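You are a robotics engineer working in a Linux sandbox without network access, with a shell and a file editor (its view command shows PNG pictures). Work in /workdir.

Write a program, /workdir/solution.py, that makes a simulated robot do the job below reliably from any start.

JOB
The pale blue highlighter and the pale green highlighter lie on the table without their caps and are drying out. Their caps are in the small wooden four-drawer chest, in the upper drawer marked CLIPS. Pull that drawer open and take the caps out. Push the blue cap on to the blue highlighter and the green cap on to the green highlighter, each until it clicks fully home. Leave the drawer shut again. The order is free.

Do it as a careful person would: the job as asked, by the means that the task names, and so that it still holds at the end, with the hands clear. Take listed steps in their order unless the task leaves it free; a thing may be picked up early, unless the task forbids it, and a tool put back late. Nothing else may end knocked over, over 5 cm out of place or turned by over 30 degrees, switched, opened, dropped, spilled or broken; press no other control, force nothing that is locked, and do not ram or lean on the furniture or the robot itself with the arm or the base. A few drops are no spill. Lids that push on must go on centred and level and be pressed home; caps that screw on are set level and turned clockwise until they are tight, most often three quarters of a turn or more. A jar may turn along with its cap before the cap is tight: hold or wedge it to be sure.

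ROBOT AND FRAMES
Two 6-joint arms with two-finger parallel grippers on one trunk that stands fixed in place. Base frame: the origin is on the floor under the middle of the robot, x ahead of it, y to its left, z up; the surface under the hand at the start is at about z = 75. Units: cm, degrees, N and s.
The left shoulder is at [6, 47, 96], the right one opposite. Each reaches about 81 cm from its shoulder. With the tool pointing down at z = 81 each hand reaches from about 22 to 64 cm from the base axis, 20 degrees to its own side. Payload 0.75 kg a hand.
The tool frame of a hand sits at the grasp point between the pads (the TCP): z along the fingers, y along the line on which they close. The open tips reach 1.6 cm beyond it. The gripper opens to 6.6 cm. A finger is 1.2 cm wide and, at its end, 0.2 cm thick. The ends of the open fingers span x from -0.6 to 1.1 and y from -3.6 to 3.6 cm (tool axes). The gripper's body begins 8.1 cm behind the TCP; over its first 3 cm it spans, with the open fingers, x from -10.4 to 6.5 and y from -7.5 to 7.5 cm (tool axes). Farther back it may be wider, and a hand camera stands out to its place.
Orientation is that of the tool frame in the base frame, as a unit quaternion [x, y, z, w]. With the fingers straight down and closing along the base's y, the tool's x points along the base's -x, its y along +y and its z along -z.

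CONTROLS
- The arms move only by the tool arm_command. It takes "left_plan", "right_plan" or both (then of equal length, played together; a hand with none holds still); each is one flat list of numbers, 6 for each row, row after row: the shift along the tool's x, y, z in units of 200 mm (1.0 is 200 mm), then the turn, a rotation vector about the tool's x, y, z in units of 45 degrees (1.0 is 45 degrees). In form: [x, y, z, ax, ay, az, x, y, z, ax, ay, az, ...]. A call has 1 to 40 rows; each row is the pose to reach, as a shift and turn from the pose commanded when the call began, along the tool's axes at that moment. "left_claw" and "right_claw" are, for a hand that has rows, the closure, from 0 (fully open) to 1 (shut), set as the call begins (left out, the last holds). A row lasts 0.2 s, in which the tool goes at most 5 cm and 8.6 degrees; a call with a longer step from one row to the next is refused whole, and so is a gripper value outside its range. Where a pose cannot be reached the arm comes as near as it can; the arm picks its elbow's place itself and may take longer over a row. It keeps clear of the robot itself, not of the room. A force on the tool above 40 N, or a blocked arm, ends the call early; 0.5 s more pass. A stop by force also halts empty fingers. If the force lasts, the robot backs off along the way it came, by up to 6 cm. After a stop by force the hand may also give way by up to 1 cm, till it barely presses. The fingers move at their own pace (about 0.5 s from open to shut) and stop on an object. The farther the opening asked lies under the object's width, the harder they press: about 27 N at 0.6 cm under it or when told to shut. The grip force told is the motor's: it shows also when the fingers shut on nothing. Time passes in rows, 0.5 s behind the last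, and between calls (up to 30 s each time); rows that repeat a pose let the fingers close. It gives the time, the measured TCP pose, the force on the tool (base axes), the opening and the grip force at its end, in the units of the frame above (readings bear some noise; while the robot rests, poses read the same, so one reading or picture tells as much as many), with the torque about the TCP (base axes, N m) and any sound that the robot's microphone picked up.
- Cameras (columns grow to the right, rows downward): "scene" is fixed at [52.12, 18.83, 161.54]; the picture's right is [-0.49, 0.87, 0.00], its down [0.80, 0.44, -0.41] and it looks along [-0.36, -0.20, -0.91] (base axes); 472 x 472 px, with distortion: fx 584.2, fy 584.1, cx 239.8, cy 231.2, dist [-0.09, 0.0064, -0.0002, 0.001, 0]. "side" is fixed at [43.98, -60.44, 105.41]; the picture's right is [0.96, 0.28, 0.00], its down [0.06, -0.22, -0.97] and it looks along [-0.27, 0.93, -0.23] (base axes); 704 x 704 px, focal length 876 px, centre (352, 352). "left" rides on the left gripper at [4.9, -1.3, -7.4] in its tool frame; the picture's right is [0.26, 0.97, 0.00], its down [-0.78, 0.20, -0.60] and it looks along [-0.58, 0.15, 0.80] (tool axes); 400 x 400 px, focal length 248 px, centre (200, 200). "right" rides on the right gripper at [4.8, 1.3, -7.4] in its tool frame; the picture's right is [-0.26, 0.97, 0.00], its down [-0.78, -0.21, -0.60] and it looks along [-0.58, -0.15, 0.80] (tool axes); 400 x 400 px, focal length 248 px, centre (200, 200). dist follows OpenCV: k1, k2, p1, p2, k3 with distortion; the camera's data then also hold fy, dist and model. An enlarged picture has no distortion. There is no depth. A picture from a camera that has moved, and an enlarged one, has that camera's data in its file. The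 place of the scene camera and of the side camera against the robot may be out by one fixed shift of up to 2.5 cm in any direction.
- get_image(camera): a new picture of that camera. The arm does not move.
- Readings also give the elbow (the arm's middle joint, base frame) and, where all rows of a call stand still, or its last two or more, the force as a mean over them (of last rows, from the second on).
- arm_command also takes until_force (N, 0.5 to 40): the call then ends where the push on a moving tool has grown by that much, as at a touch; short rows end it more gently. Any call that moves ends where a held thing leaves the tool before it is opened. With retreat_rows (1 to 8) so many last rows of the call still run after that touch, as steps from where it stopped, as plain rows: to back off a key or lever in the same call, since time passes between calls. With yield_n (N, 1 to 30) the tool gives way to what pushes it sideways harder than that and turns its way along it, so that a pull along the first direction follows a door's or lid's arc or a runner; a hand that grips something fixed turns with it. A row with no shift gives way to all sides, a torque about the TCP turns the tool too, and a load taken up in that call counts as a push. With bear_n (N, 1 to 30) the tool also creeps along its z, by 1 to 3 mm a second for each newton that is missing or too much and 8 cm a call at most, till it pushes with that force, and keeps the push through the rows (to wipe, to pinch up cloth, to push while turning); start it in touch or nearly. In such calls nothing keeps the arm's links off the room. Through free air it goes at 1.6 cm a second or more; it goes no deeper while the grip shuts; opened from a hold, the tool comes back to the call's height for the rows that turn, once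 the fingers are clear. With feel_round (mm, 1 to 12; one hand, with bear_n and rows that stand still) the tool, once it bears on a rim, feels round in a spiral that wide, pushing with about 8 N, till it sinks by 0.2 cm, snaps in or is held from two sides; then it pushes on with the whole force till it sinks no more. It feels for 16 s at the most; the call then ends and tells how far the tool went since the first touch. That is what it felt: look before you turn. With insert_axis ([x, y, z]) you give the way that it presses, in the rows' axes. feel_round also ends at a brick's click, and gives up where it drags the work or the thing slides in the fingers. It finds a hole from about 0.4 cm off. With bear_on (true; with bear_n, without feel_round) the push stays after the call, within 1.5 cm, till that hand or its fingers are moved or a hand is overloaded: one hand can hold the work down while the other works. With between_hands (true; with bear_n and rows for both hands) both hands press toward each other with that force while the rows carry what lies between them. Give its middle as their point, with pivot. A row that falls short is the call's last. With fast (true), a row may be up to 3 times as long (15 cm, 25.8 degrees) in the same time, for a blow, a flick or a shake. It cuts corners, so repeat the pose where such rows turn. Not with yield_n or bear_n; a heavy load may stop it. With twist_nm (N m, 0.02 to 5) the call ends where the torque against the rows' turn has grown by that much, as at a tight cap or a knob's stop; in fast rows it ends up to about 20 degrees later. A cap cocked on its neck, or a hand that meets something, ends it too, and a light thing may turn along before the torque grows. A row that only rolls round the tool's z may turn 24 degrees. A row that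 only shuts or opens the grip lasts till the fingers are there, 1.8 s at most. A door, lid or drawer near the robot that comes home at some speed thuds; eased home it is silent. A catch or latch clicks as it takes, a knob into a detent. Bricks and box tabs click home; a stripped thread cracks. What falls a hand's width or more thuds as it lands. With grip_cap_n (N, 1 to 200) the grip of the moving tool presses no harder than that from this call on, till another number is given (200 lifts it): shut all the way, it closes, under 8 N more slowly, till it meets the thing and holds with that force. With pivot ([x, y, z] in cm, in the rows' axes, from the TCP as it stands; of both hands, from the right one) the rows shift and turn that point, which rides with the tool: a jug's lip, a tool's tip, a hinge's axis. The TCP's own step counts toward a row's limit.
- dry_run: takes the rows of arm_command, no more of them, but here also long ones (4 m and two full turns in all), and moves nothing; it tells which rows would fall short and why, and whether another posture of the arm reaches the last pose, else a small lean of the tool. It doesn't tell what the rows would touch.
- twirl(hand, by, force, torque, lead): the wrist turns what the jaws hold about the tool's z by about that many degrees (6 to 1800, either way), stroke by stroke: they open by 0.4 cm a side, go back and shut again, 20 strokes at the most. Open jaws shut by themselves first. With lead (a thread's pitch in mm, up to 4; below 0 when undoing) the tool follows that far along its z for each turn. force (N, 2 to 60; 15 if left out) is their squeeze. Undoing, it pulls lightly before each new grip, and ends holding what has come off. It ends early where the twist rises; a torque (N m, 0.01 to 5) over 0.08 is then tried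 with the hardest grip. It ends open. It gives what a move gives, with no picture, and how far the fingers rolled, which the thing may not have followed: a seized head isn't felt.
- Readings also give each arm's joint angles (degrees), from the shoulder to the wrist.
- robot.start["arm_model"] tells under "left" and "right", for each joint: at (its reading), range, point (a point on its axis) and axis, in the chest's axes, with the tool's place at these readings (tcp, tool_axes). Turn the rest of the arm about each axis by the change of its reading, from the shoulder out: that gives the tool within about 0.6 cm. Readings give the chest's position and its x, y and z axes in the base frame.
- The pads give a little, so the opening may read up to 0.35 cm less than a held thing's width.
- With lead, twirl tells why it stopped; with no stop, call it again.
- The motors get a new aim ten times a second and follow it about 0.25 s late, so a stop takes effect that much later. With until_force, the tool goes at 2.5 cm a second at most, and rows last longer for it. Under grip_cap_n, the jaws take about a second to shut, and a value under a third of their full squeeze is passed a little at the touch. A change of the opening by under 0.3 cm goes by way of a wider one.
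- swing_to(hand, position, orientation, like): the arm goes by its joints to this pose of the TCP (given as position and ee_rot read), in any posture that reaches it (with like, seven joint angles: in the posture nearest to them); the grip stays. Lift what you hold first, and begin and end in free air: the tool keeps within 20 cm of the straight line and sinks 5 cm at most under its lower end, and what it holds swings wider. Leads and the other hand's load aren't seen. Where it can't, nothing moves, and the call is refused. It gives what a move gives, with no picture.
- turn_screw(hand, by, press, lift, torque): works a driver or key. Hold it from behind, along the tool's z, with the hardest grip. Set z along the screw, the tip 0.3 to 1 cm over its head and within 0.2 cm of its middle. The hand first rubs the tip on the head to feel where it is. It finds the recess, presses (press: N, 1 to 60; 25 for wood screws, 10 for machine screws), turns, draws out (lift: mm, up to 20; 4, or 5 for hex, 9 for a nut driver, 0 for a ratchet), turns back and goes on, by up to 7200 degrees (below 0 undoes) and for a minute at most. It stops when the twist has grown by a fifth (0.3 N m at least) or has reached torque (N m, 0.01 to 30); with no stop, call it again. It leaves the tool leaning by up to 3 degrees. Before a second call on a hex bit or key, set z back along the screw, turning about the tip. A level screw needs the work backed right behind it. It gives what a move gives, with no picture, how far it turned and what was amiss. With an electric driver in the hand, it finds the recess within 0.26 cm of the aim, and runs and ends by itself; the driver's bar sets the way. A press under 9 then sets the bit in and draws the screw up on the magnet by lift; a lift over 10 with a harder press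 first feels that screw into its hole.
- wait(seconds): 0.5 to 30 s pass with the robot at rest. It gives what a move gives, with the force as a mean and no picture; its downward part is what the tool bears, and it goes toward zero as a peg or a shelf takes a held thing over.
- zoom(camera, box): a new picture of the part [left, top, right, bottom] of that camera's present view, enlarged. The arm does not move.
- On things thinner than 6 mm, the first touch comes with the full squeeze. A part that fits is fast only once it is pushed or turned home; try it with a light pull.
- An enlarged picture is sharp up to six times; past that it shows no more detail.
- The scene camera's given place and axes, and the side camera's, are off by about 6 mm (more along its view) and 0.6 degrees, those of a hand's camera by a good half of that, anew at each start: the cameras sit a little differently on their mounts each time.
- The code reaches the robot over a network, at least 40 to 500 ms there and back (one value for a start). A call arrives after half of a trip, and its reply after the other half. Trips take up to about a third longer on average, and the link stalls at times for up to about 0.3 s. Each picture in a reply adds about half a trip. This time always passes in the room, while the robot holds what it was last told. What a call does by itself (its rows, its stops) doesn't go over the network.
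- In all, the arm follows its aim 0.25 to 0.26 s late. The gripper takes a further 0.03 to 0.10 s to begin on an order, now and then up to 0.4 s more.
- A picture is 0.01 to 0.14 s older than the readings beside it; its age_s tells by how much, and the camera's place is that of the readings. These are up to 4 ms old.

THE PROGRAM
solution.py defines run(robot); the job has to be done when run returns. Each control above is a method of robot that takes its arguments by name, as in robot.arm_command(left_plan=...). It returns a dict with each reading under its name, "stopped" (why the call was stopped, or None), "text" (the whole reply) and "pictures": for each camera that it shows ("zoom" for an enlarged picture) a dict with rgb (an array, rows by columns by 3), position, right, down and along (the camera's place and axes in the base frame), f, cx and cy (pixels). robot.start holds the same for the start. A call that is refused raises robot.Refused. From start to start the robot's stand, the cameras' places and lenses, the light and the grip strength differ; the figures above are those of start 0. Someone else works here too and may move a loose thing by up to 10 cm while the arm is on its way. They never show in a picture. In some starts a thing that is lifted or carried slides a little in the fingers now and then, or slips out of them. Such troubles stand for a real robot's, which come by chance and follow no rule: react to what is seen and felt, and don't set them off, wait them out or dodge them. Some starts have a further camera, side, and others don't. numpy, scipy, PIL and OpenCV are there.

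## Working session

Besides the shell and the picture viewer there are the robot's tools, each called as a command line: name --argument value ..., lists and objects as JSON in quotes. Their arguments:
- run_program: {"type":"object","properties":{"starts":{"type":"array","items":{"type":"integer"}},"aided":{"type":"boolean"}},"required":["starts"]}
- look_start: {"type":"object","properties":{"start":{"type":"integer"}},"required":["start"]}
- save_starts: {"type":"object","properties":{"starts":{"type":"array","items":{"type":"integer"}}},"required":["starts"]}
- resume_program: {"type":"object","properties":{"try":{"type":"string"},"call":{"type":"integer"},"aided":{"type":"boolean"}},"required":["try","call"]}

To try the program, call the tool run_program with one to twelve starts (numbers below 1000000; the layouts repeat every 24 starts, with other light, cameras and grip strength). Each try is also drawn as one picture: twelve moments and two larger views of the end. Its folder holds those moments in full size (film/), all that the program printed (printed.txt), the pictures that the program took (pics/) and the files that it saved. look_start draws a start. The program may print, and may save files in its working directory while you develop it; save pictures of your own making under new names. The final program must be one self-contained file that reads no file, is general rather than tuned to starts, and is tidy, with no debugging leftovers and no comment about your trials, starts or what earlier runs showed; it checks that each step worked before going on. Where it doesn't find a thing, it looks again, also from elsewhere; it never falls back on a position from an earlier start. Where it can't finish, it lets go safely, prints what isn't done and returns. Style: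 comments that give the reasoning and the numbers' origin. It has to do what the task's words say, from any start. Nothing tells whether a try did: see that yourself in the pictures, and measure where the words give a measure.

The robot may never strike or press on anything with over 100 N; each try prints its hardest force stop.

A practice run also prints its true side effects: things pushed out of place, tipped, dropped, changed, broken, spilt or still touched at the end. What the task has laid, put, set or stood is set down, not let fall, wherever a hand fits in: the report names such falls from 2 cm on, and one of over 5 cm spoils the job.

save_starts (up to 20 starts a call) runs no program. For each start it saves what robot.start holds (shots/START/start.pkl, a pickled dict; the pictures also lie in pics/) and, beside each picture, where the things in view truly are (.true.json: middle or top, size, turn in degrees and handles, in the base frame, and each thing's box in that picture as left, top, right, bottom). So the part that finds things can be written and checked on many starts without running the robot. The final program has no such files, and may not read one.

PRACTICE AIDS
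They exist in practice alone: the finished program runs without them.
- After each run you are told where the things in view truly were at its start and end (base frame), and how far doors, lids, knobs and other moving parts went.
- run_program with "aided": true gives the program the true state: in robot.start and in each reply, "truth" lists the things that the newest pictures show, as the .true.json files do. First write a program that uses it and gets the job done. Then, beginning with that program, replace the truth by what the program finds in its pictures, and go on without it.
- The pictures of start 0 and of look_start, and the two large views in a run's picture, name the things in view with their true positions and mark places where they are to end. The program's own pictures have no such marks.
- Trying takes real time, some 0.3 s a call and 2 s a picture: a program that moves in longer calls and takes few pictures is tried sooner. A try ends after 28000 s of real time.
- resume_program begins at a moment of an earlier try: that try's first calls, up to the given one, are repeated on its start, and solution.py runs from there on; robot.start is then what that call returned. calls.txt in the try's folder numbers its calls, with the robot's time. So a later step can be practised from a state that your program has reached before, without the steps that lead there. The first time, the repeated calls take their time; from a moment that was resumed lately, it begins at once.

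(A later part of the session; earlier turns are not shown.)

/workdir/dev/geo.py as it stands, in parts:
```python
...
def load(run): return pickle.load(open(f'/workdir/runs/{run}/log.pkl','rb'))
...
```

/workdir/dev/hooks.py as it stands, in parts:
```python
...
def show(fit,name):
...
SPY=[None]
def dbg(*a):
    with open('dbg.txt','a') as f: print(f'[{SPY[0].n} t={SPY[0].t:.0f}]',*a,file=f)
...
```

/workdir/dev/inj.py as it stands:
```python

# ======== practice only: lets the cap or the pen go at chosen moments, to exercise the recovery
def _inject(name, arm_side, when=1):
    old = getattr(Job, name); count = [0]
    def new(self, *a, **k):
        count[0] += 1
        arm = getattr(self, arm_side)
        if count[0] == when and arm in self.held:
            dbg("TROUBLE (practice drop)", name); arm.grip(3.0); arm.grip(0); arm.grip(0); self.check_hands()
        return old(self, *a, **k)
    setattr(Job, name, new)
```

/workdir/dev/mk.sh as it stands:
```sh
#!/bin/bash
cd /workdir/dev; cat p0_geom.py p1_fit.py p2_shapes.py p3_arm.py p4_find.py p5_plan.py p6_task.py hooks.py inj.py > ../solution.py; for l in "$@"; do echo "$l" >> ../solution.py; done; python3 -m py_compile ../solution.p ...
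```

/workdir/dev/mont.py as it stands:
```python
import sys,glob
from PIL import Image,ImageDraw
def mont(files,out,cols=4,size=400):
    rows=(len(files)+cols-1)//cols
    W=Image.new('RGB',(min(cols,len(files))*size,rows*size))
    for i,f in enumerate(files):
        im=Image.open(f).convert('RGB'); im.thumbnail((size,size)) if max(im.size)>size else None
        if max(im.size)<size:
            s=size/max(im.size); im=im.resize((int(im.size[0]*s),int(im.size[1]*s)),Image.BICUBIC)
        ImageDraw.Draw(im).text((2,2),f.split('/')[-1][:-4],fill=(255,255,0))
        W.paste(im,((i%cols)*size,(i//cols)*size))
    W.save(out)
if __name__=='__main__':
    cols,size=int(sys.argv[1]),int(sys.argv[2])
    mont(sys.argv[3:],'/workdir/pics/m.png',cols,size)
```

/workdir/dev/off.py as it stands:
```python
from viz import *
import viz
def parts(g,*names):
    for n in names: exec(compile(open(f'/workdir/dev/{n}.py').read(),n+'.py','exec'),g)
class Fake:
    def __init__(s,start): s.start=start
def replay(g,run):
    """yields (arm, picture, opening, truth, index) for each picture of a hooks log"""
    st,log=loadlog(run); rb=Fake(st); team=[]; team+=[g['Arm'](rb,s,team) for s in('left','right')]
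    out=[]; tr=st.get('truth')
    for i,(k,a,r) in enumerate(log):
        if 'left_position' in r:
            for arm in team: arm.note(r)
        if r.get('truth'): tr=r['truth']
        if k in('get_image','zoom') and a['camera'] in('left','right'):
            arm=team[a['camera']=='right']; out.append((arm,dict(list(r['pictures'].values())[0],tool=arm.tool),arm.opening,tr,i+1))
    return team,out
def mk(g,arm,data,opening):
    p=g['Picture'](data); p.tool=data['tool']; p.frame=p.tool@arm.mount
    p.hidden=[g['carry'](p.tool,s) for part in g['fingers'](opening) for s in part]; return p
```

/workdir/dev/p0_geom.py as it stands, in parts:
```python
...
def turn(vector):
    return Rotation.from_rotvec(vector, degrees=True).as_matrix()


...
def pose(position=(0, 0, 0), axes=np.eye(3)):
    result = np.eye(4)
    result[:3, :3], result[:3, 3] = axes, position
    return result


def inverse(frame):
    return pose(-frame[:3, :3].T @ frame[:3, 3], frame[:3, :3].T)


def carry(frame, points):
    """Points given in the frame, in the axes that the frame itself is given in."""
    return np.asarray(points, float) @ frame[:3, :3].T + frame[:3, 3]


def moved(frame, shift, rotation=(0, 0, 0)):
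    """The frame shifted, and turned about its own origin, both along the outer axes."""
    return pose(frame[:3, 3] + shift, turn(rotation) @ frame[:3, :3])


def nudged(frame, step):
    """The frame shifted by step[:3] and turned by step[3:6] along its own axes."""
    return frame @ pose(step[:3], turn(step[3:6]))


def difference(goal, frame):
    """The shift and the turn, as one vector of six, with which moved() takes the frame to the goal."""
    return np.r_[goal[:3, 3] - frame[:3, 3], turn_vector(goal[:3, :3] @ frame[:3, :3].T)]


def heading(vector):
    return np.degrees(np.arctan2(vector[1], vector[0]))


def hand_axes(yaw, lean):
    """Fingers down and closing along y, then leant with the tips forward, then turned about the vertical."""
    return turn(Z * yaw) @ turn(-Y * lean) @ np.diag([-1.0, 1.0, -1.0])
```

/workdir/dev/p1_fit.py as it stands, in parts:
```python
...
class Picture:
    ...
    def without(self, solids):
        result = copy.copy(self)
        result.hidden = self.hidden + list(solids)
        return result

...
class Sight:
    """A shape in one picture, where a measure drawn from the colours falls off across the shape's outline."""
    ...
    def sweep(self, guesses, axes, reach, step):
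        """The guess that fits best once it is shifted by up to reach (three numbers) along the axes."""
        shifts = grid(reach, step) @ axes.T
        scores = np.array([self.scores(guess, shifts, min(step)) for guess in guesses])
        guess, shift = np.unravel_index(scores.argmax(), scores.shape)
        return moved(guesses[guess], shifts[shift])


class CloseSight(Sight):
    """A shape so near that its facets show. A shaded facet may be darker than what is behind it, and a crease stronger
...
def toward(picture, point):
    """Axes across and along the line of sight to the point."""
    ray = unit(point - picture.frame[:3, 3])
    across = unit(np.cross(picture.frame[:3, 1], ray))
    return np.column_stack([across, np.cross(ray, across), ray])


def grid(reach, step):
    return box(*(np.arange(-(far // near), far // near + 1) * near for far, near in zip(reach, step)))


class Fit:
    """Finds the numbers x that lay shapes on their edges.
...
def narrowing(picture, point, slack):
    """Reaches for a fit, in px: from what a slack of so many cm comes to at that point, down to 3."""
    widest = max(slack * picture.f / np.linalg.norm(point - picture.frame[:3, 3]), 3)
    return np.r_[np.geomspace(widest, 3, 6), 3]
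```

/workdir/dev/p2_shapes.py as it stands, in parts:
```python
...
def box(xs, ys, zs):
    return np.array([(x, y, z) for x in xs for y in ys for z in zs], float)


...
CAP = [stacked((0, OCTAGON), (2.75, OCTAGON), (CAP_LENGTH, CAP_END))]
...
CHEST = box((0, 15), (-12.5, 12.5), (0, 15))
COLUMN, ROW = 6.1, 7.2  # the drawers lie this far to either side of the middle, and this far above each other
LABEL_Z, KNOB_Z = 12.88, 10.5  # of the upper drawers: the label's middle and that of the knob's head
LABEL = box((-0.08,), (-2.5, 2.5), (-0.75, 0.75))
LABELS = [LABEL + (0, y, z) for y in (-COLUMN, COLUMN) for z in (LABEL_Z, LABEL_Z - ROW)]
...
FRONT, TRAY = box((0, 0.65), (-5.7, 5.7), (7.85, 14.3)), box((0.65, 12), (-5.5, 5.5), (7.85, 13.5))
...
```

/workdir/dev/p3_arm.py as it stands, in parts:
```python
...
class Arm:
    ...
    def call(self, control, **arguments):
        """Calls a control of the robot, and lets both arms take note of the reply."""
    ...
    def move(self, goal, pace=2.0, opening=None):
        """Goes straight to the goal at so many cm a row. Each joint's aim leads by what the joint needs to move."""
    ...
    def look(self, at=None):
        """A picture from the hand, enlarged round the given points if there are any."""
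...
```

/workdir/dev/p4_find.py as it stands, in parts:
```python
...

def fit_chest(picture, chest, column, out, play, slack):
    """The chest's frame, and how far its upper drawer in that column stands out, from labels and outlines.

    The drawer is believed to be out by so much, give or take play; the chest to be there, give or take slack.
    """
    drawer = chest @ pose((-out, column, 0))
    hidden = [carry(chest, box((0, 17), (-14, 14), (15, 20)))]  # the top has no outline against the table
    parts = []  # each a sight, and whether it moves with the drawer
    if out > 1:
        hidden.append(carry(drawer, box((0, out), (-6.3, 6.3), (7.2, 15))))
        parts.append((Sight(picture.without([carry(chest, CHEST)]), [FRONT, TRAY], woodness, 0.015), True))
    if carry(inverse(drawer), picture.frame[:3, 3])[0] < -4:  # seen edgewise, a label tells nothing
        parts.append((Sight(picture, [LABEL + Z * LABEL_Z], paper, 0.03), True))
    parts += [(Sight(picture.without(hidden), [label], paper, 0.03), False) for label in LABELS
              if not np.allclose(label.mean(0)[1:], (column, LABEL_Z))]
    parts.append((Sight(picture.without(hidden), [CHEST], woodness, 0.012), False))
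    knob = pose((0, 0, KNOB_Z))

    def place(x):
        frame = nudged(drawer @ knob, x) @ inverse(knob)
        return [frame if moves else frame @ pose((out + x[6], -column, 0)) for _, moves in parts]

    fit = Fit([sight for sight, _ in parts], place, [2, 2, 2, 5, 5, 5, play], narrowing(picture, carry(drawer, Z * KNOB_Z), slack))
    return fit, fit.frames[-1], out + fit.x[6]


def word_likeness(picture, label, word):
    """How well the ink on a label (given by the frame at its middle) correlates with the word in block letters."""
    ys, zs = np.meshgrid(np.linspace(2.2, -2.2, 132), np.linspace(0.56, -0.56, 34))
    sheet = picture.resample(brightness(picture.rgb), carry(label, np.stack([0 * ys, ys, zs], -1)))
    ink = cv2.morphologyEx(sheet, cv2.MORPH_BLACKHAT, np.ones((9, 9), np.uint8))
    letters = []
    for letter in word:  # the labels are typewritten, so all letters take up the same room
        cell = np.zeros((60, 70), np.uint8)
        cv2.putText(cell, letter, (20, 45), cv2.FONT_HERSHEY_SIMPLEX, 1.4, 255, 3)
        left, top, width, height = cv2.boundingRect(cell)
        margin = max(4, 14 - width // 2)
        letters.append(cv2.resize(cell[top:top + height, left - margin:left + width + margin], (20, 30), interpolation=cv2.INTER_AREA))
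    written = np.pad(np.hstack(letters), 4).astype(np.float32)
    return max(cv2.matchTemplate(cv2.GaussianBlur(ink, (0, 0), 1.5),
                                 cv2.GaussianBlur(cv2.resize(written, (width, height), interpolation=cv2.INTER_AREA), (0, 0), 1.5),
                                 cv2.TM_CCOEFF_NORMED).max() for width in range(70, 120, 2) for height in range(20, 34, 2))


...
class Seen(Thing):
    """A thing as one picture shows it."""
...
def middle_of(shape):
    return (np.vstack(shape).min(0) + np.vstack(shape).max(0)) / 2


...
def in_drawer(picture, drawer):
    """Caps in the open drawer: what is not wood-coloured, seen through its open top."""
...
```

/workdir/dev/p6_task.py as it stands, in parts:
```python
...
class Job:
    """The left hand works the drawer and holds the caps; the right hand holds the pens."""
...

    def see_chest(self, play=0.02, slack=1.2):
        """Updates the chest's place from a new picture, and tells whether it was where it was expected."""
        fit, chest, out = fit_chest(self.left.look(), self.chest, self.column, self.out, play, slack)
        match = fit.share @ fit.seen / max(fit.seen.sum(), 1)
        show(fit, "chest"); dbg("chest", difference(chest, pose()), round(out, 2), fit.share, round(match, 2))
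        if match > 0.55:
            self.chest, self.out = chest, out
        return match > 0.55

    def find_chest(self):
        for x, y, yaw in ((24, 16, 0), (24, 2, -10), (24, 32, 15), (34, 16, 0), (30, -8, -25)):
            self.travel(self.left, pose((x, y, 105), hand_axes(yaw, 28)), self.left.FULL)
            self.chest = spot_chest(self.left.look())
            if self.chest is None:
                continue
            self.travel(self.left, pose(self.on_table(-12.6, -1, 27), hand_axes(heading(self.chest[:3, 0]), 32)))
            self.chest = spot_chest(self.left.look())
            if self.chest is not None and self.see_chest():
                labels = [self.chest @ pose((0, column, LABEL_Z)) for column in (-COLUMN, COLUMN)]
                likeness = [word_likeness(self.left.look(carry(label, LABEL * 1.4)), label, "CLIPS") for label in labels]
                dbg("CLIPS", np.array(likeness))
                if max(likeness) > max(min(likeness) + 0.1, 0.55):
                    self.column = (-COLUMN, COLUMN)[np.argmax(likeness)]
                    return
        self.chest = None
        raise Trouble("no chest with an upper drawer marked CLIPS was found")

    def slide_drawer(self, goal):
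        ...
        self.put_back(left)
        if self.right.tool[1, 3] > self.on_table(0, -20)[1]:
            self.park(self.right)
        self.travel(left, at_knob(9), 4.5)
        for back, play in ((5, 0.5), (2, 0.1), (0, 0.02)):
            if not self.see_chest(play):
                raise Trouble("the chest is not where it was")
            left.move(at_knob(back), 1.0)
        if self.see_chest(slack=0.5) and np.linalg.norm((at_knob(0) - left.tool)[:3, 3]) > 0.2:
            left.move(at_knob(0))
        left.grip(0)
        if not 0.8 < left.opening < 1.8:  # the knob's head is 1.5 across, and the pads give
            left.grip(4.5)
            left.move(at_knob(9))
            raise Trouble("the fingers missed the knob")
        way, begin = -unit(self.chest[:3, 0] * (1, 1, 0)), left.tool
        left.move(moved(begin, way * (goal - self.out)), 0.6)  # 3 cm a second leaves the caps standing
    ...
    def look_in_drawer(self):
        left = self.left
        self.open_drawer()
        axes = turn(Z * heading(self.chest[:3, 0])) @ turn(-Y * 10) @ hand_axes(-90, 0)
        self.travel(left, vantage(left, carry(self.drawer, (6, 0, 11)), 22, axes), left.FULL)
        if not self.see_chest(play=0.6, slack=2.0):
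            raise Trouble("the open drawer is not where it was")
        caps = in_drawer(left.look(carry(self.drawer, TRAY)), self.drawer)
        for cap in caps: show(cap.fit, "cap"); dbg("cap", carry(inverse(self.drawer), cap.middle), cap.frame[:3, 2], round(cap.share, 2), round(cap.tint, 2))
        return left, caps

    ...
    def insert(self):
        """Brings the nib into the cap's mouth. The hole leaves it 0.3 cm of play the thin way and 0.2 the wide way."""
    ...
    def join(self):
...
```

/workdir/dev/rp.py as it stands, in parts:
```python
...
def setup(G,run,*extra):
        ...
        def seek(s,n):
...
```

```bash
cd /workdir/dev; python3 - <<'E'
p='p4_find.py'; s=open(p).read()
a=s.index("def fit_chest("); b=s.index("def word_likeness(")
new='''def chest_sights(picture, chest, column, out):
    """Sights of the labels and outlines that move with the drawer, and of those that stay with the chest."""
    drawer = chest @ pose((-out, column, 0))
    hidden = [carry(chest, box((0, 17), (-14, 14), (15, 20)))]  # the top has no outline against the table
    moving = []
    if carry(inverse(drawer), picture.frame[:3, 3])[0] < -4:  # seen edgewise, a label tells nothing
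        moving.append(Sight(picture, [LABEL + Z * LABEL_Z], paper, 0.03))
    if out > 1:
        hidden.append(carry(drawer, box((0, out), (-6.3, 6.3), (7.2, 15))))
        moving.append(Sight(picture.without([carry(chest, CHEST)]), [FRONT, TRAY], woodness, 0.015))
    rest = picture.without(hidden)
    labels = [label for label in LABELS if not np.allclose(label.mean(0)[1:], (column, LABEL_Z))]
    return moving, [Sight(rest, [label], paper, 0.03) for label in labels] + [Sight(rest, [CHEST], woodness, 0.012)]


def fit_chest(picture, chest, column, out, play, slack):
    """The chest's frame, how far its upper drawer in that column stands out, and which share of their edges shows.

    The drawer is believed to be out by so much, give or take play; the chest to be there, give or take slack.
    """
    knob = pose((0, 0, KNOB_Z))
    for reach in (slack, slack / 4):
        moving, fixed = chest_sights(picture, chest, column, out)
        drawer = chest @ pose((-out, column, 0))
        shifts = grid([reach] * 3, np.array([1, 1, 3]) * reach / 12) @ toward(picture, (drawer @ knob)[:3, 3]).T
        scores = sum(sight.scores(drawer if sight in moving else chest, shifts, reach / 12) for sight in moving + fixed)
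        chest = moved(chest, shifts[scores.argmax()])
    moving, fixed = chest_sights(picture, chest, column, out)
    drawer = chest @ pose((-out, column, 0))

    def place(x):
        frame = nudged(drawer @ knob, x) @ inverse(knob)
        return [frame] * len(moving) + [frame @ pose((out + x[6], -column, 0))] * len(fixed)

    fit = Fit(moving + fixed, place, [1, 1, 1, 5, 5, 5, play], narrowing(picture, (drawer @ knob)[:3, 3], 0.5 + play / 2))
    shares = [fit.share[:count] @ fit.seen[:count] / max(fit.seen[:count].sum(), 1) for count in (len(moving), None)]
    show(fit, "chest")
    return fit.frames[-1], out + fit.x[6], min(shares)


'''
s=s[:a]+new+s[b:]
open(p,'w').write(s)
p='p6_task.py'; s=open(p).read()
a=s.index("    def see_chest("); b=s.index("    def find_chest(")
s=s[:a]+'''    def see_chest(self, play=0.02, slack=4.0):
        """Updates the chest's place from a new picture, and tells whether it was where it was expected."""
        chest, out, share = fit_chest(self.left.look(), self.chest, self.column, self.out, play, slack)
        dbg("chest", difference(chest, pose()), round(out, 2), round(share, 2))
        if share > 0.6:
            self.chest, self.out = chest, out
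        return share > 0.6

'''+s[b:]
open(p,'w').write(s)
E
cat > t27.py <<'E'
from rp import *
import glob,re,time
G=globals(); rng=np.random.default_rng(0); pert=float(sys.argv[1]); bad=0; N=0
for d in sorted(glob.glob('/workdir/runs/'+sys.argv[2])):
    run=d.split('/')[-1]; j,rb,log=setup(G,run); G['dbg']=lambda *a:None
    if len(sys.argv)<4: G['show']=lambda *a:None
    S=pickle.load(open(d+'/state.pkl','rb')); out=[]
    for m in re.finditer(r'\[(\d+) t=\d+\] chest \[([^\]]*)\] (\S+) .* (\S+)\n',open(d+'/dbg.txt').read()):
        n=int(m.group(1)); 
        if run=='022_start1' and n>272: continue
        if len(sys.argv)>3 and str(n) not in sys.argv[3:]: continue
        rb.seek(n); j.left.still=True
        tr=[t for k,a,r in log[:n] for t in r.get('truth',[]) if t['name']=='clips drawer']
        pic=j.left.look()
        ch=moved(j.chest@pose((-j.out,-6,10)),rng.uniform(-1,1,3)*pert,rng.uniform(-1,1,3)*pert)@pose((j.out,6,-10))
        t=time.time(); c,o,sh=fit_chest(pic,ch,-COLUMN,j.out,0.6,4.0); t=time.time()-t
        old=np.array(m.group(2).split(),float); oo=float(m.group(3))
        knob=lambda c,o: carry(c,(-o,-COLUMN,KNOB_Z))
        e=np.linalg.norm(knob(c,o)-knob(pose(old[:3],turn(old[3:])),oo))
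        N+=1; bad+=sh<0.6
        if sh<0.75 or e>0.35: out.append(f'{n}: old {m.group(4)} out {oo:.1f} new {sh:.2f} out {o:.1f} d {e:.1f}')
    print(run,round(t,1),' | '.join(out))
print(bad,N)
E
python3 t27.py 0 '022_*'
```

```text
<function run at 0x7f07fc50e200> 0.5 21: old 0.9 out 0.0 new 0.77 out -0.1 d 1.6 | 200: old 0.63 out 9.7 new 0.64 out 9.9 d 1.1 | 203: old 0.83 out 9.6 new 0.68 out 9.9 d 2.3 | 226: old 0.97 out 9.9 new 0.44 out 9.8 d 3.7
<function run at 0x7f07fc4e76a0> 0.4 263: old 0.87 out 11.0 new 0.30 out 10.2 d 3.8
<function run at 0x7f07fc4e7600> 0.3 
<function run at 0x7f07fc4e6d40> 0.3 21: old 0.96 out -0.0 new 0.67 out -0.1 d 2.7 | 43: old 0.26 out 11.6 new 0.86 out 11.0 d 1.9 | 66: old 0.87 out 11.1 new 0.25 out 11.1 d 6.1 | 176: old 0.97 out 10.8 new 0.39 out 11.2 d 3.3 | 258: old 0.13 out 10.9 new 0.93 out 10.9 d 3.3 | 261: old 0.1 out 10.9 new 0.92 out 10.9 d 3.4 | 264: old 0.12 out 10.9 new 0.89 out 10.9 d 3.3
<function run at 0x7f07fc4e7420> 0.4 
<function run at 0x7f07f8634c20> 0.3 63: old 0.96 out 10.8 new 0.64 out 11.2 d 1.3
<function run at 0x7f07fc4e7380> 0.4 65: old 0.91 out 10.8 new 0.83 out 11.1 d 1.7
<function run at 0x7f07fc4e72e0> 0.3 26: old 0.85 out 1.3 new 1.00 out 0.1 d 1.3 | 29: old 0.66 out 1.3 new 1.00 out 0.1 d 1.0 | 32: old 0.63 out 1.3 new 1.00 out 0.1 d 0.9 | 35: old 0.79 out 1.3 new 0.98 out 0.1 d 1.8 | 58: old 0.42 out 9.9 new 0.82 out 11.0 d 2.5 | 78: old 0.93 out 10.7 new 0.21 out 11.0 d 3.2 | 177: old 0.94 out 10.6 new 0.43 out 11.1 d 1.8 | 260: old 0.6 out 10.6 new 0.83 out 10.6 d 2.7 | 263: old 0.67 out 10.6 new 0.81 out 10.6 d 2.5 | 266: old 0.68 out 10.6 new 1.00 out 10.5 d 2.1 | 269: old 0.53 out 10.6 new 1.00 out 10.5 d 1.5 | 292: old 0.84 out -0.1 new 0.97 out 0.0 d 1.0
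6 113
```

```bash
cd /workdir/dev; python3 - <<'E'
p='p4_find.py'; s=open(p).read()
a=s.index("def fit_chest("); b=s.index("def word_likeness(")
new='''def fit_chest(picture, chest, column, out, play, slack):
    """The chest's frame, how far its upper drawer in that column stands out, and which share of their edges shows.

    The drawer is believed to be out by so much, give or take play; the chest to be there, give or take slack.
    """
    knob = pose((0, 0, KNOB_Z))
    for reach in (slack, 0.4):  # twice, since what hides what depends on the place
        moving, fixed = chest_sights(picture, chest, column, out)
        start, believed = chest @ pose((-out, column, KNOB_Z)), out

        def place(x):
            drawer = nudged(start, x) @ inverse(knob)
            return [drawer] * len(moving) + [drawer @ pose((believed + x[6], -column, 0))] * len(fixed)

        fit = Fit(moving + fixed, place, [2, 2, 2, 5, 5, 5, play], narrowing(picture, start[:3, 3], reach))
        chest, out = fit.frames[-1], out + fit.x[6]
    show(fit, "chest")
    return chest, out, min(fit.share[:count] @ fit.seen[:count] / max(fit.seen[:count].sum(), 1) for count in (len(moving), None))


def chest_guesses(picture, chest, column, out):
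    """The believed frame, then those within 4 cm of it that suit the picture best: from another posture, the arm
    reads the chest's place up to that much differently."""
    yield chest
    moving, fixed = chest_sights(picture, chest, column, out)
    drawer = chest @ pose((-out, column, 0))
    shifts = grid((4, 4, 3), (0.25, 0.25, 0.75)) @ toward(picture, carry(drawer, Z * KNOB_Z)).T
    scores = sum(sight.scores(drawer if sight in moving else chest, shifts, 0.25) for sight in moving + fixed)
    for _ in range(5):
        best = shifts[scores.argmax()]
        yield moved(chest, best)
        scores[np.linalg.norm(shifts - best, axis=1) < 1.6] = -1


def refind_chest(picture, chest, column, out, play):
    """Like fit_chest, from the guess that leads to the best fit."""
    fits = []
    for guess in chest_guesses(picture, chest, column, out):
        fits.append(fit_chest(picture, guess, column, out, play, 0.9))
        if fits[-1][2] > 0.9:
            break
    return max(fits, key=lambda fit: fit[2])


'''
s=s[:a]+new+s[b:]
open(p,'w').write(s)
p='t27.py'; s=open(p).read()
s=s.replace("fit_chest(pic,ch,-COLUMN,j.out,0.6,4.0)","refind_chest(pic,ch,-COLUMN,j.out,0.4)").replace("print(run,","print(d[-11:],")
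open(p,'w').write(s)
E
python3 t27.py 0 '022_*' & python3 t27.py 1.5 '022_*' > /tmp/o2; wait; cat /tmp/o2
```

```text
/022_start1 0.7 200: old 0.63 out 9.7 new 0.76 out 9.3 d 2.8
022_start10 0.1 
022_start11 0.4 
/022_start5 0.8 43: old 0.26 out 11.6 new 0.87 out 11.0 d 1.9 | 66: old 0.87 out 11.1 new 0.37 out 10.9 d 3.8 | 258: old 0.13 out 10.9 new 0.93 out 10.9 d 3.3 | 261: old 0.1 out 10.9 new 0.92 out 10.9 d 3.4 | 264: old 0.12 out 10.9 new 0.89 out 11.0 d 3.3
/022_start6 0.1 
/022_start7 0.1 
/022_start8 0.7 
/022_start9 0.4 26: old 0.85 out 1.3 new 1.00 out 0.1 d 1.3 | 29: old 0.66 out 1.3 new 1.00 out 0.1 d 1.0 | 32: old 0.63 out 1.3 new 1.00 out 0.1 d 1.0 | 35: old 0.79 out 1.3 new 0.98 out 0.1 d 1.9 | 58: old 0.42 out 9.9 new 0.82 out 11.1 d 2.5 | 260: old 0.6 out 10.6 new 0.83 out 10.6 d 2.7 | 263: old 0.67 out 10.6 new 0.81 out 10.7 d 2.5 | 266: old 0.68 out 10.6 new 1.00 out 10.5 d 2.1 | 269: old 0.53 out 10.6 new 1.00 out 10.6 d 1.4 | 292: old 0.84 out -0.1 new 0.97 out 0.0 d 1.0
1 113
/022_start1 0.7 188: old 0.88 out 9.6 new 0.78 out 10.1 d 2.5 | 200: old 0.63 out 9.7 new 0.64 out 9.9 d 1.1
022_start10 0.4 
022_start11 0.4 
/022_start5 0.7 43: old 0.26 out 11.6 new 0.86 out 11.0 d 1.9 | 66: old 0.87 out 11.1 new 0.38 out 10.9 d 3.8 | 258: old 0.13 out 10.9 new 0.93 out 10.9 d 3.3 | 261: old 0.1 out 10.9 new 0.92 out 10.9 d 3.4 | 264: old 0.12 out 10.9 new 0.89 out 11.0 d 3.3
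/022_start6 0.5 
/022_start7 0.5 
/022_start8 0.9 65: old 0.91 out 10.8 new 0.86 out 11.2 d 0.9
/022_start9 0.4 26: old 0.85 out 1.3 new 1.00 out 0.1 d 1.3 | 29: old 0.66 out 1.3 new 1.00 out 0.1 d 1.1 | 32: old 0.63 out 1.3 new 1.00 out 0.1 d 1.0 | 35: old 0.79 out 1.3 new 0.98 out 0.1 d 1.9 | 58: old 0.42 out 9.9 new 0.82 out 11.1 d 2.5 | 260: old 0.6 out 10.6 new 0.83 out 10.6 d 2.7 | 263: old 0.67 out 10.6 new 0.81 out 10.6 d 2.5 | 266: old 0.68 out 10.6 new 1.00 out 10.5 d 2.1 | 269: old 0.53 out 10.6 new 0.86 out 10.6 d 1.9 | 292: old 0.84 out -0.1 new 0.97 out 0.0 d 1.0
1 113
```

```bash
cd /workdir/dev; python3 t27.py 0 '022_start5' 66 >/dev/null; cp /tmp/rp/dbg/001* /tmp/a1.jpg; cp /tmp/rp/dbg/002* /tmp/a2.jpg; cd ..; ls runs/022_start5/dbg | grep chest; python3 dev/mont.py 3 500 /tmp/a1.jpg /tmp/a2.jpg $(ls runs/022_start5/dbg/*chest* | sed -n '7p;8p;9p') $(ls runs/022_start1/dbg/*chest* | sed -n '11p')
```

```text
001_chest.jpg
002_chest.jpg
003_chest.jpg
004_chest.jpg
005_chest.jpg
006_chest.jpg
014_chest.jpg
054_chest.jpg
083_chest.jpg
084_chest.jpg
085_chest.jpg
```

View /workdir/pics/m.png

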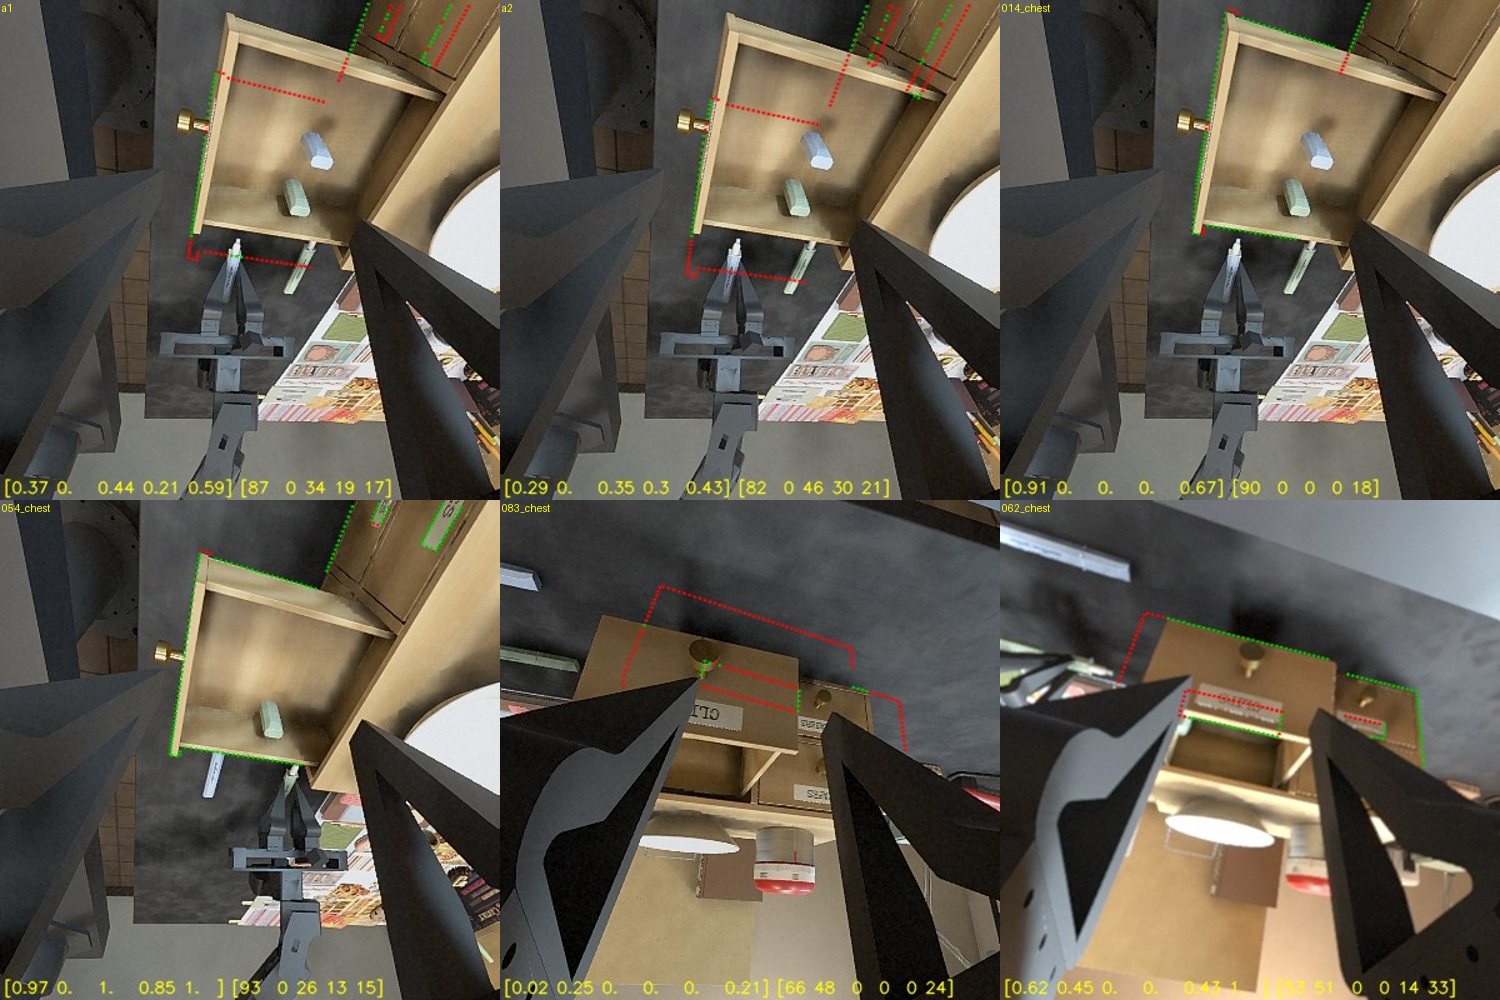

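```bash
cd /workdir/dev; python3 - <<'E'
p='p4_find.py'; s=open(p).read()
s=s.replace("scores = sum(sight.scores(drawer if sight in moving else chest, shifts, 0.25) for sight in moving + fixed)",
"scores = sum(weight * sight.scores(frame, shifts, 0.25) for sights, frame, weight in ((moving, drawer, 4), (fixed, chest, 1)) for sight in sights)")
open(p,'w').write(s)
p='p6_task.py'; s=open(p).read()
s=s.replace("def see_chest(self, play=0.02, slack=4.0):","def see_chest(self, play=0.02):").replace("fit_chest(self.left.look(), self.chest, self.column, self.out, play, slack)","refind_chest(self.left.look(), self.chest, self.column, self.out, play)")
s=s.replace("self.see_chest(slack=0.5)","self.see_chest()").replace("self.see_chest(play=0.6, slack=2.0)","self.see_chest(play=0.6)")
open(p,'w').write(s)
E
python3 t27.py 1.0 '022_*' | cut -c1-330 & python3 t27.py 1.5 '02[01]_*' > /tmp/o2; wait; cat /tmp/o2
```

```text
/022_start1 0.9 200: old 0.63 out 9.7 new 0.76 out 9.2 d 2.8 | 203: old 0.83 out 9.6 new 0.70 out 9.7 d 2.4 | 206: old 0.97 out 9.6 new 0.62 out 9.7 d 3.5
022_start10 0.1 
022_start11 0.4 
/022_start5 0.9 43: old 0.26 out 11.6 new 0.87 out 11.0 d 1.9 | 258: old 0.13 out 10.9 new 0.36 out 10.9 d 4.8 | 261: old 0.1 out 10.9 new 0.92 out 10.9 d 3.4 | 264: old 0.12 out 10.9 new 0.89 out 10.9 d 3.3
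/022_start6 0.5 
/022_start7 0.5 
/022_start8 0.7 
/022_start9 0.5 26: old 0.85 out 1.3 new 1.00 out 0.1 d 1.3 | 29: old 0.66 out 1.3 new 1.00 out 0.1 d 1.0 | 32: old 0.63 out 1.3 new 1.00 out 0.1 d 1.0 | 35: old 0.79 out 1.3 new 0.98 out 0.1 d 1.9 | 58: old 0.42 out 9.9 new 0.82 out 11.1 d 2.5 | 260: old 0.6 out 10.6 new 0.83 out 10.6 d 2.7 | 263: old 0.67 out 10.6 new 0.81 out
1 113
/020_start0 0.1 
/020_start1 1.1 
/020_start3 0.5 
/020_start4 0.1 77: old 0.85 out 10.3 new 0.83 out 11.1 d 0.8
/021_start1 0.8 42: old 0.68 out 11.8 new 0.78 out 11.1 d 2.2
/021_start4 0.1 
0 58
```

```bash
cd /workdir/dev; cat > t28.py <<'E'
from rp import *
import glob,re,time
G=globals()
for d in sorted(glob.glob('/workdir/runs/'+sys.argv[1])):
    run_=d.split('/')[-1]; j,rb,log=setup(G,run_); G['dbg']=lambda *a:None; out=[]
    for n in sorted({int(m.group(1)) for m in re.finditer(r'\[(\d+) t=\d+\] cap ',open(d+'/dbg.txt').read())}):
        rb.seek(n); j.left.still=True
        pic=j.left.look(); 
        for cap in in_drawer(pic,j.drawer):
            yaw=lambda f: (heading((inverse(j.drawer)@f)[:3,0]))%180-90
            sight=CloseSight(pic,CAP)
            guesses=[pose(cap.middle,j.drawer[:3,:3]@turn(Z*y))@pose(-middle_of(CAP)) for y in range(0,180,6)]
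            g=sight.sweep(guesses,toward(pic,cap.middle),(0.3,0.3,1.5),(0.06,0.06,0.75))
            t=Seen(sight,g,[1,1,1,2,2,6],0.15); show(t.fit,'ex')
            out.append(f'{yaw(cap.frame):.0f}>{yaw(g):.0f}>{yaw(t.frame):.0f} ({t.share:.2f} {np.linalg.norm(t.middle-cap.middle):.1f})')
    print(d[-11:],' | '.join(out))
E
python3 t28.py '02[0-2]_*'
```

```text
/020_start0 2>6>1 (0.98 0.1) | 8>-0>1 (0.86 0.1) | 11>6>3 (0.85 0.3)
/020_start1 6>6>2 (0.87 0.1) | 10>6>3 (0.83 0.3)
/020_start3 1>-0>1 (0.97 0.2) | 6>6>4 (0.88 0.4) | 7>6>3 (0.86 0.1)
/020_start4 1>-0>1 (0.97 0.2) | 6>-0>2 (0.87 0.3) | 9>-0>2 (0.82 0.2) | 7>-0>2 (0.82 0.2) | 6>-0>2 (0.81 0.1) | 6>-0>3 (0.82 0.3)
/021_start1 
/021_start4 1>-0>1 (0.98 0.1) | 7>6>3 (0.84 0.3) | 10>-0>3 (0.82 0.3)
/022_start1 5>6>2 (0.82 0.1) | 11>-0>3 (0.75 0.3) | 18>6>4 (0.80 0.2) | 17>-0>3 (0.81 0.1) | 6>-0>0 (0.80 0.1) | 15>6>6 (0.76 0.3) | 16>6>3 (0.79 0.1)
022_start10 1>6>2 (0.97 0.2) | 11>-0>3 (0.85 0.3) | 10>6>4 (0.83 0.6)
022_start11 1>6>2 (0.99 0.2) | 7>-0>2 (0.86 0.1) | 10>6>4 (0.85 0.3)
/022_start5 1>-0>2 (0.98 0.3) | 6>-0>1 (0.87 0.1) | 4>-0>1 (0.86 0.2)
/022_start6 0>-0>0 (0.97 0.1) | 3>6>3 (0.86 0.2) | 6>-0>1 (0.84 0.0)
/022_start7 1>6>3 (0.98 0.3) | 8>6>3 (0.87 0.3) | 8>6>3 (0.85 0.1)
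/022_start8 3>6>3 (0.98 0.3) | 9>-0>2 (0.86 0.3)
/022_start9 1>-0>1 (0.98 0.1) | 11>6>3 (0.86 0.3) | 11>6>3 (0.86 0.0)
```

```bash
cd /workdir; cat > dev/e10.py <<'E'
def probe(self):
    L=self.left
    def rep(t,r=None):
        print(t, 'aim-tool',difference(L.aim,L.tool), L.joints, 'time', SPY[0].t, (r or {}).get('stopped'))
    def swing():
        r=L.call("swing_to",hand="left",position=L.tool[:3,3].tolist(),orientation=Rotation.from_matrix(L.tool[:3,:3]).as_quat().tolist(),like=np.insert(L.joints,2,0).tolist())
        return r
    L.move(pose((30,10,108),hand_axes(0,0))); rep('a')
    t=L.tool; r=swing(); L.aim=t; rep('swing',r); print(r['text'][:200], r['text'][-300:])
    L.move(pose((30,-14,108),hand_axes(-60,10))); rep('b')
    for y in (-18,-21,-24):
        L.move(pose((30,y,108),hand_axes(-60,10))); rep('far')
    L.leads=L.LEADS.copy()
    L.move(pose((30,10,108),hand_axes(0,0))); rep('back')
    L.move(pose((30,10,111),hand_axes(0,0))); rep('back')
    t=L.tool; r=swing(); L.aim=t; rep('swing',r)
    L.leads=L.LEADS.copy()
    L.move(pose((30,10,108),hand_axes(0,0))); rep('back')
    L.move(pose((30,10,111),hand_axes(0,0))); rep('back')
Job.do=probe
E
dev/mk.sh "$(cat dev/e10.py)"
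```

```text
1590 ../solution.py
```

run_program --starts '[8]' --aided true

```text
start 8: the program ran to its end; ended at 13 s after 11 calls; force stops 0; side effects: none; picture: runs/023_start8/film.png
truly, at the start (base frame, cm): clips drawer middle [44.8, 5.6, 85.0], slid to 0.03 (shut 0.0, open 11.0); highlighter middle [33.0, -14.4, 75.6], turned -90.0 degrees; highlighter middle [43.0, -14.4, 75.6], turned -90.0 degrees; dial middle [46.0, 17.2, 94.8], turned to 0.0 degrees (shut 0.0, open 355.0); timer middle [46.0, 17.2, 91.7], turned -90.0 degrees; trinket dish middle [46.0, 6.7, 91.2], turned -90.0 degrees; tapes drawer middle [44.7, 17.8, 85.0], slid to 0.04 (shut 0.0, open 11.0); desk chest middle [46.0, 11.7, 82.5], turned -90.0 degrees; wrapped craft mat middle [58.1, -28.9, 75.1], turned -91.0 degrees; zebra bookmark middle [58.3, -17.2, 76.5], turned -90.0 degrees; erasers drawer middle [44.8, 17.8, 77.8], slid to 0.0 (shut 0.0, open 11.0); badges drawer middle [44.8, 5.6, 77.8], slid to 0.0 (shut 0.0, open 11.0); glitter pen middle [61.8, -24.2, 75.6], turned 180.0 degrees; bear sticky note pack middle [57.6, -38.0, 75.2], turned -90.0 degrees; pencil middle [64.2, -23.2, 75.4], turned -180.0 degrees; glue tape roller middle [64.8, -28.3, 75.7], turned -90.0 degrees
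truly, at the end (base frame, cm): clips drawer middle [44.8, 5.6, 85.0], slid to 0.03 (shut 0.0, open 11.0); highlighter middle [33.0, -14.4, 75.6], turned -90.0 degrees; highlighter middle [43.0, -14.4, 75.6], turned -90.0 degrees; dial middle [46.0, 17.2, 94.8], turned to 0.0 degrees (shut 0.0, open 355.0); trinket dish middle [46.0, 6.7, 91.2], turned -90.0 degrees; timer middle [46.0, 17.2, 91.7], turned -90.0 degrees; wrapped craft mat middle [58.1, -28.9, 75.1], turned -91.0 degrees; zebra bookmark middle [58.3, -17.2, 76.5], turned -90.0 degrees; tapes drawer middle [44.7, 17.8, 85.0], slid to 0.04 (shut 0.0, open 11.0); glitter pen middle [61.8, -24.2, 75.6], turned 180.0 degrees; bear sticky note pack middle [57.6, -38.0, 75.2], turned -90.0 degrees; pencil middle [64.2, -23.2, 75.4], turned -180.0 degrees; glue tape roller middle [64.8, -28.3, 75.7], turned -90.0 degrees; bird bookmark middle [60.2, -11.6, 76.5], turned -90.0 degrees; desk chest middle [46.0, 11.7, 82.5], turned -90.0 degrees; wrapped notebook middle [62.4, -15.1, 75.8], turned -90.0 degrees
truly, parts that move: clips drawer slides from 0 (shut) to 110 (open) mm: 0.3 at the start, 0.3 to 0.3 on the way, 0.3 at the end; dial turns from 0 (shut) to 355 (open) degrees: 0 at the start, 0 to 0 on the way, 0 at the end; tapes drawer slides from 0 (shut) to 110 (open) mm: 0.4 at the start, 0.4 to 0.4 on the way, 0.4 at the end; erasers drawer slides from 0 (shut) to 110 (open) mm: 0 at the start, 0 to 0 on the way, 0 at the end; badges drawer slides from 0 (shut) to 110 (open) mm: 0 at the start, 0 to 0 on the way, 0 at the end
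a aim-tool [-0.31  0.26  1.43 -1.52 -0.94  0.2 ] [57.  17.5 62.7  0.  99.7 56.8] time 1.4 None
swing aim-tool [-0.03  0.03  0.06 -0.11 -0.11  0.  ] [57.  17.7 62.7  0.  99.7 56.8] time 2.2 None
time: 2.2
left_position: [30.15, 9.81, 107.85]
left_ee_rot: [0.002, 1.0, 0.0, 0.0]
left_contact_force: [0.8, 1.0, 3.8]
left_ft_torque: [-0.03, -0.02, -0.01]
left_opening: 6.59
left_grasp_force: 0.0
le force: [-3.5, -2.9, -2.7]
right_ft_torque: [0.22, -0.25, 0.0]
right_opening: 6.59
right_grasp_force: 0.1
right_joint angles: [28.4, 15.6, 0.0, 81.1, 0.0, 84.1, 28.2]
right_elbow: [18.1, -40.4, 123.3]
chest position: [-0.02, 0.01, 95.98]
chest axes: [[1.0, 0.0, 0.0], [0.0, 1.0, 0.0], [0.0, 0.0, 1.0]]
b aim-tool [0. 0. 0. 0. 0. 0.] [ 63.5  46.   16.2  -1.7 115.5  37.5] time 4.1 None
far aim-tool [0. 0. 0. 0. 0. 0.] [ 63.6  46.2  15.5  -1.7 115.6  37.5] time 4.9 None
far aim-tool [0. 0. 0. 0. 0. 0.] [ 63.6  46.1  15.7  -1.7 115.3  36.9] time 5.7 None
far aim-tool [0. 0. 0. 0. 0. 0.] [ 63.7  46.6  14.7  -1.7 115.7  36.9] time 6.5 None
back aim-tool [ 0.01  0.53  1.31 -1.17 -0.55  0.79] [57.3 17.2 63.8  0.2 98.8 56.8] time 8.5 None
back aim-tool [ 0.35  0.03  0.16  0.31 -0.07  0.91] [ 57.   18.7  55.8   0.1 105.7  56.8] time 9.7 None
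swing aim-tool [-0.03  0.04  0.1  -0.11 -0.11  0.  ] [ 57.   18.9  55.7   0.1 105.7  56.8] time 10.6 None
back aim-tool [-0.37  0.4   2.01 -2.21 -1.57  0.1 ] [57.  18.3 63.6  0.1 99.3 56.8] time 11.8 None
back aim-tool [-0.1  -0.09  0.7  -0.85 -0.46  0.19] [ 57.   19.7  55.3  -0.1 106.1  56.8] time 13.2 None
```

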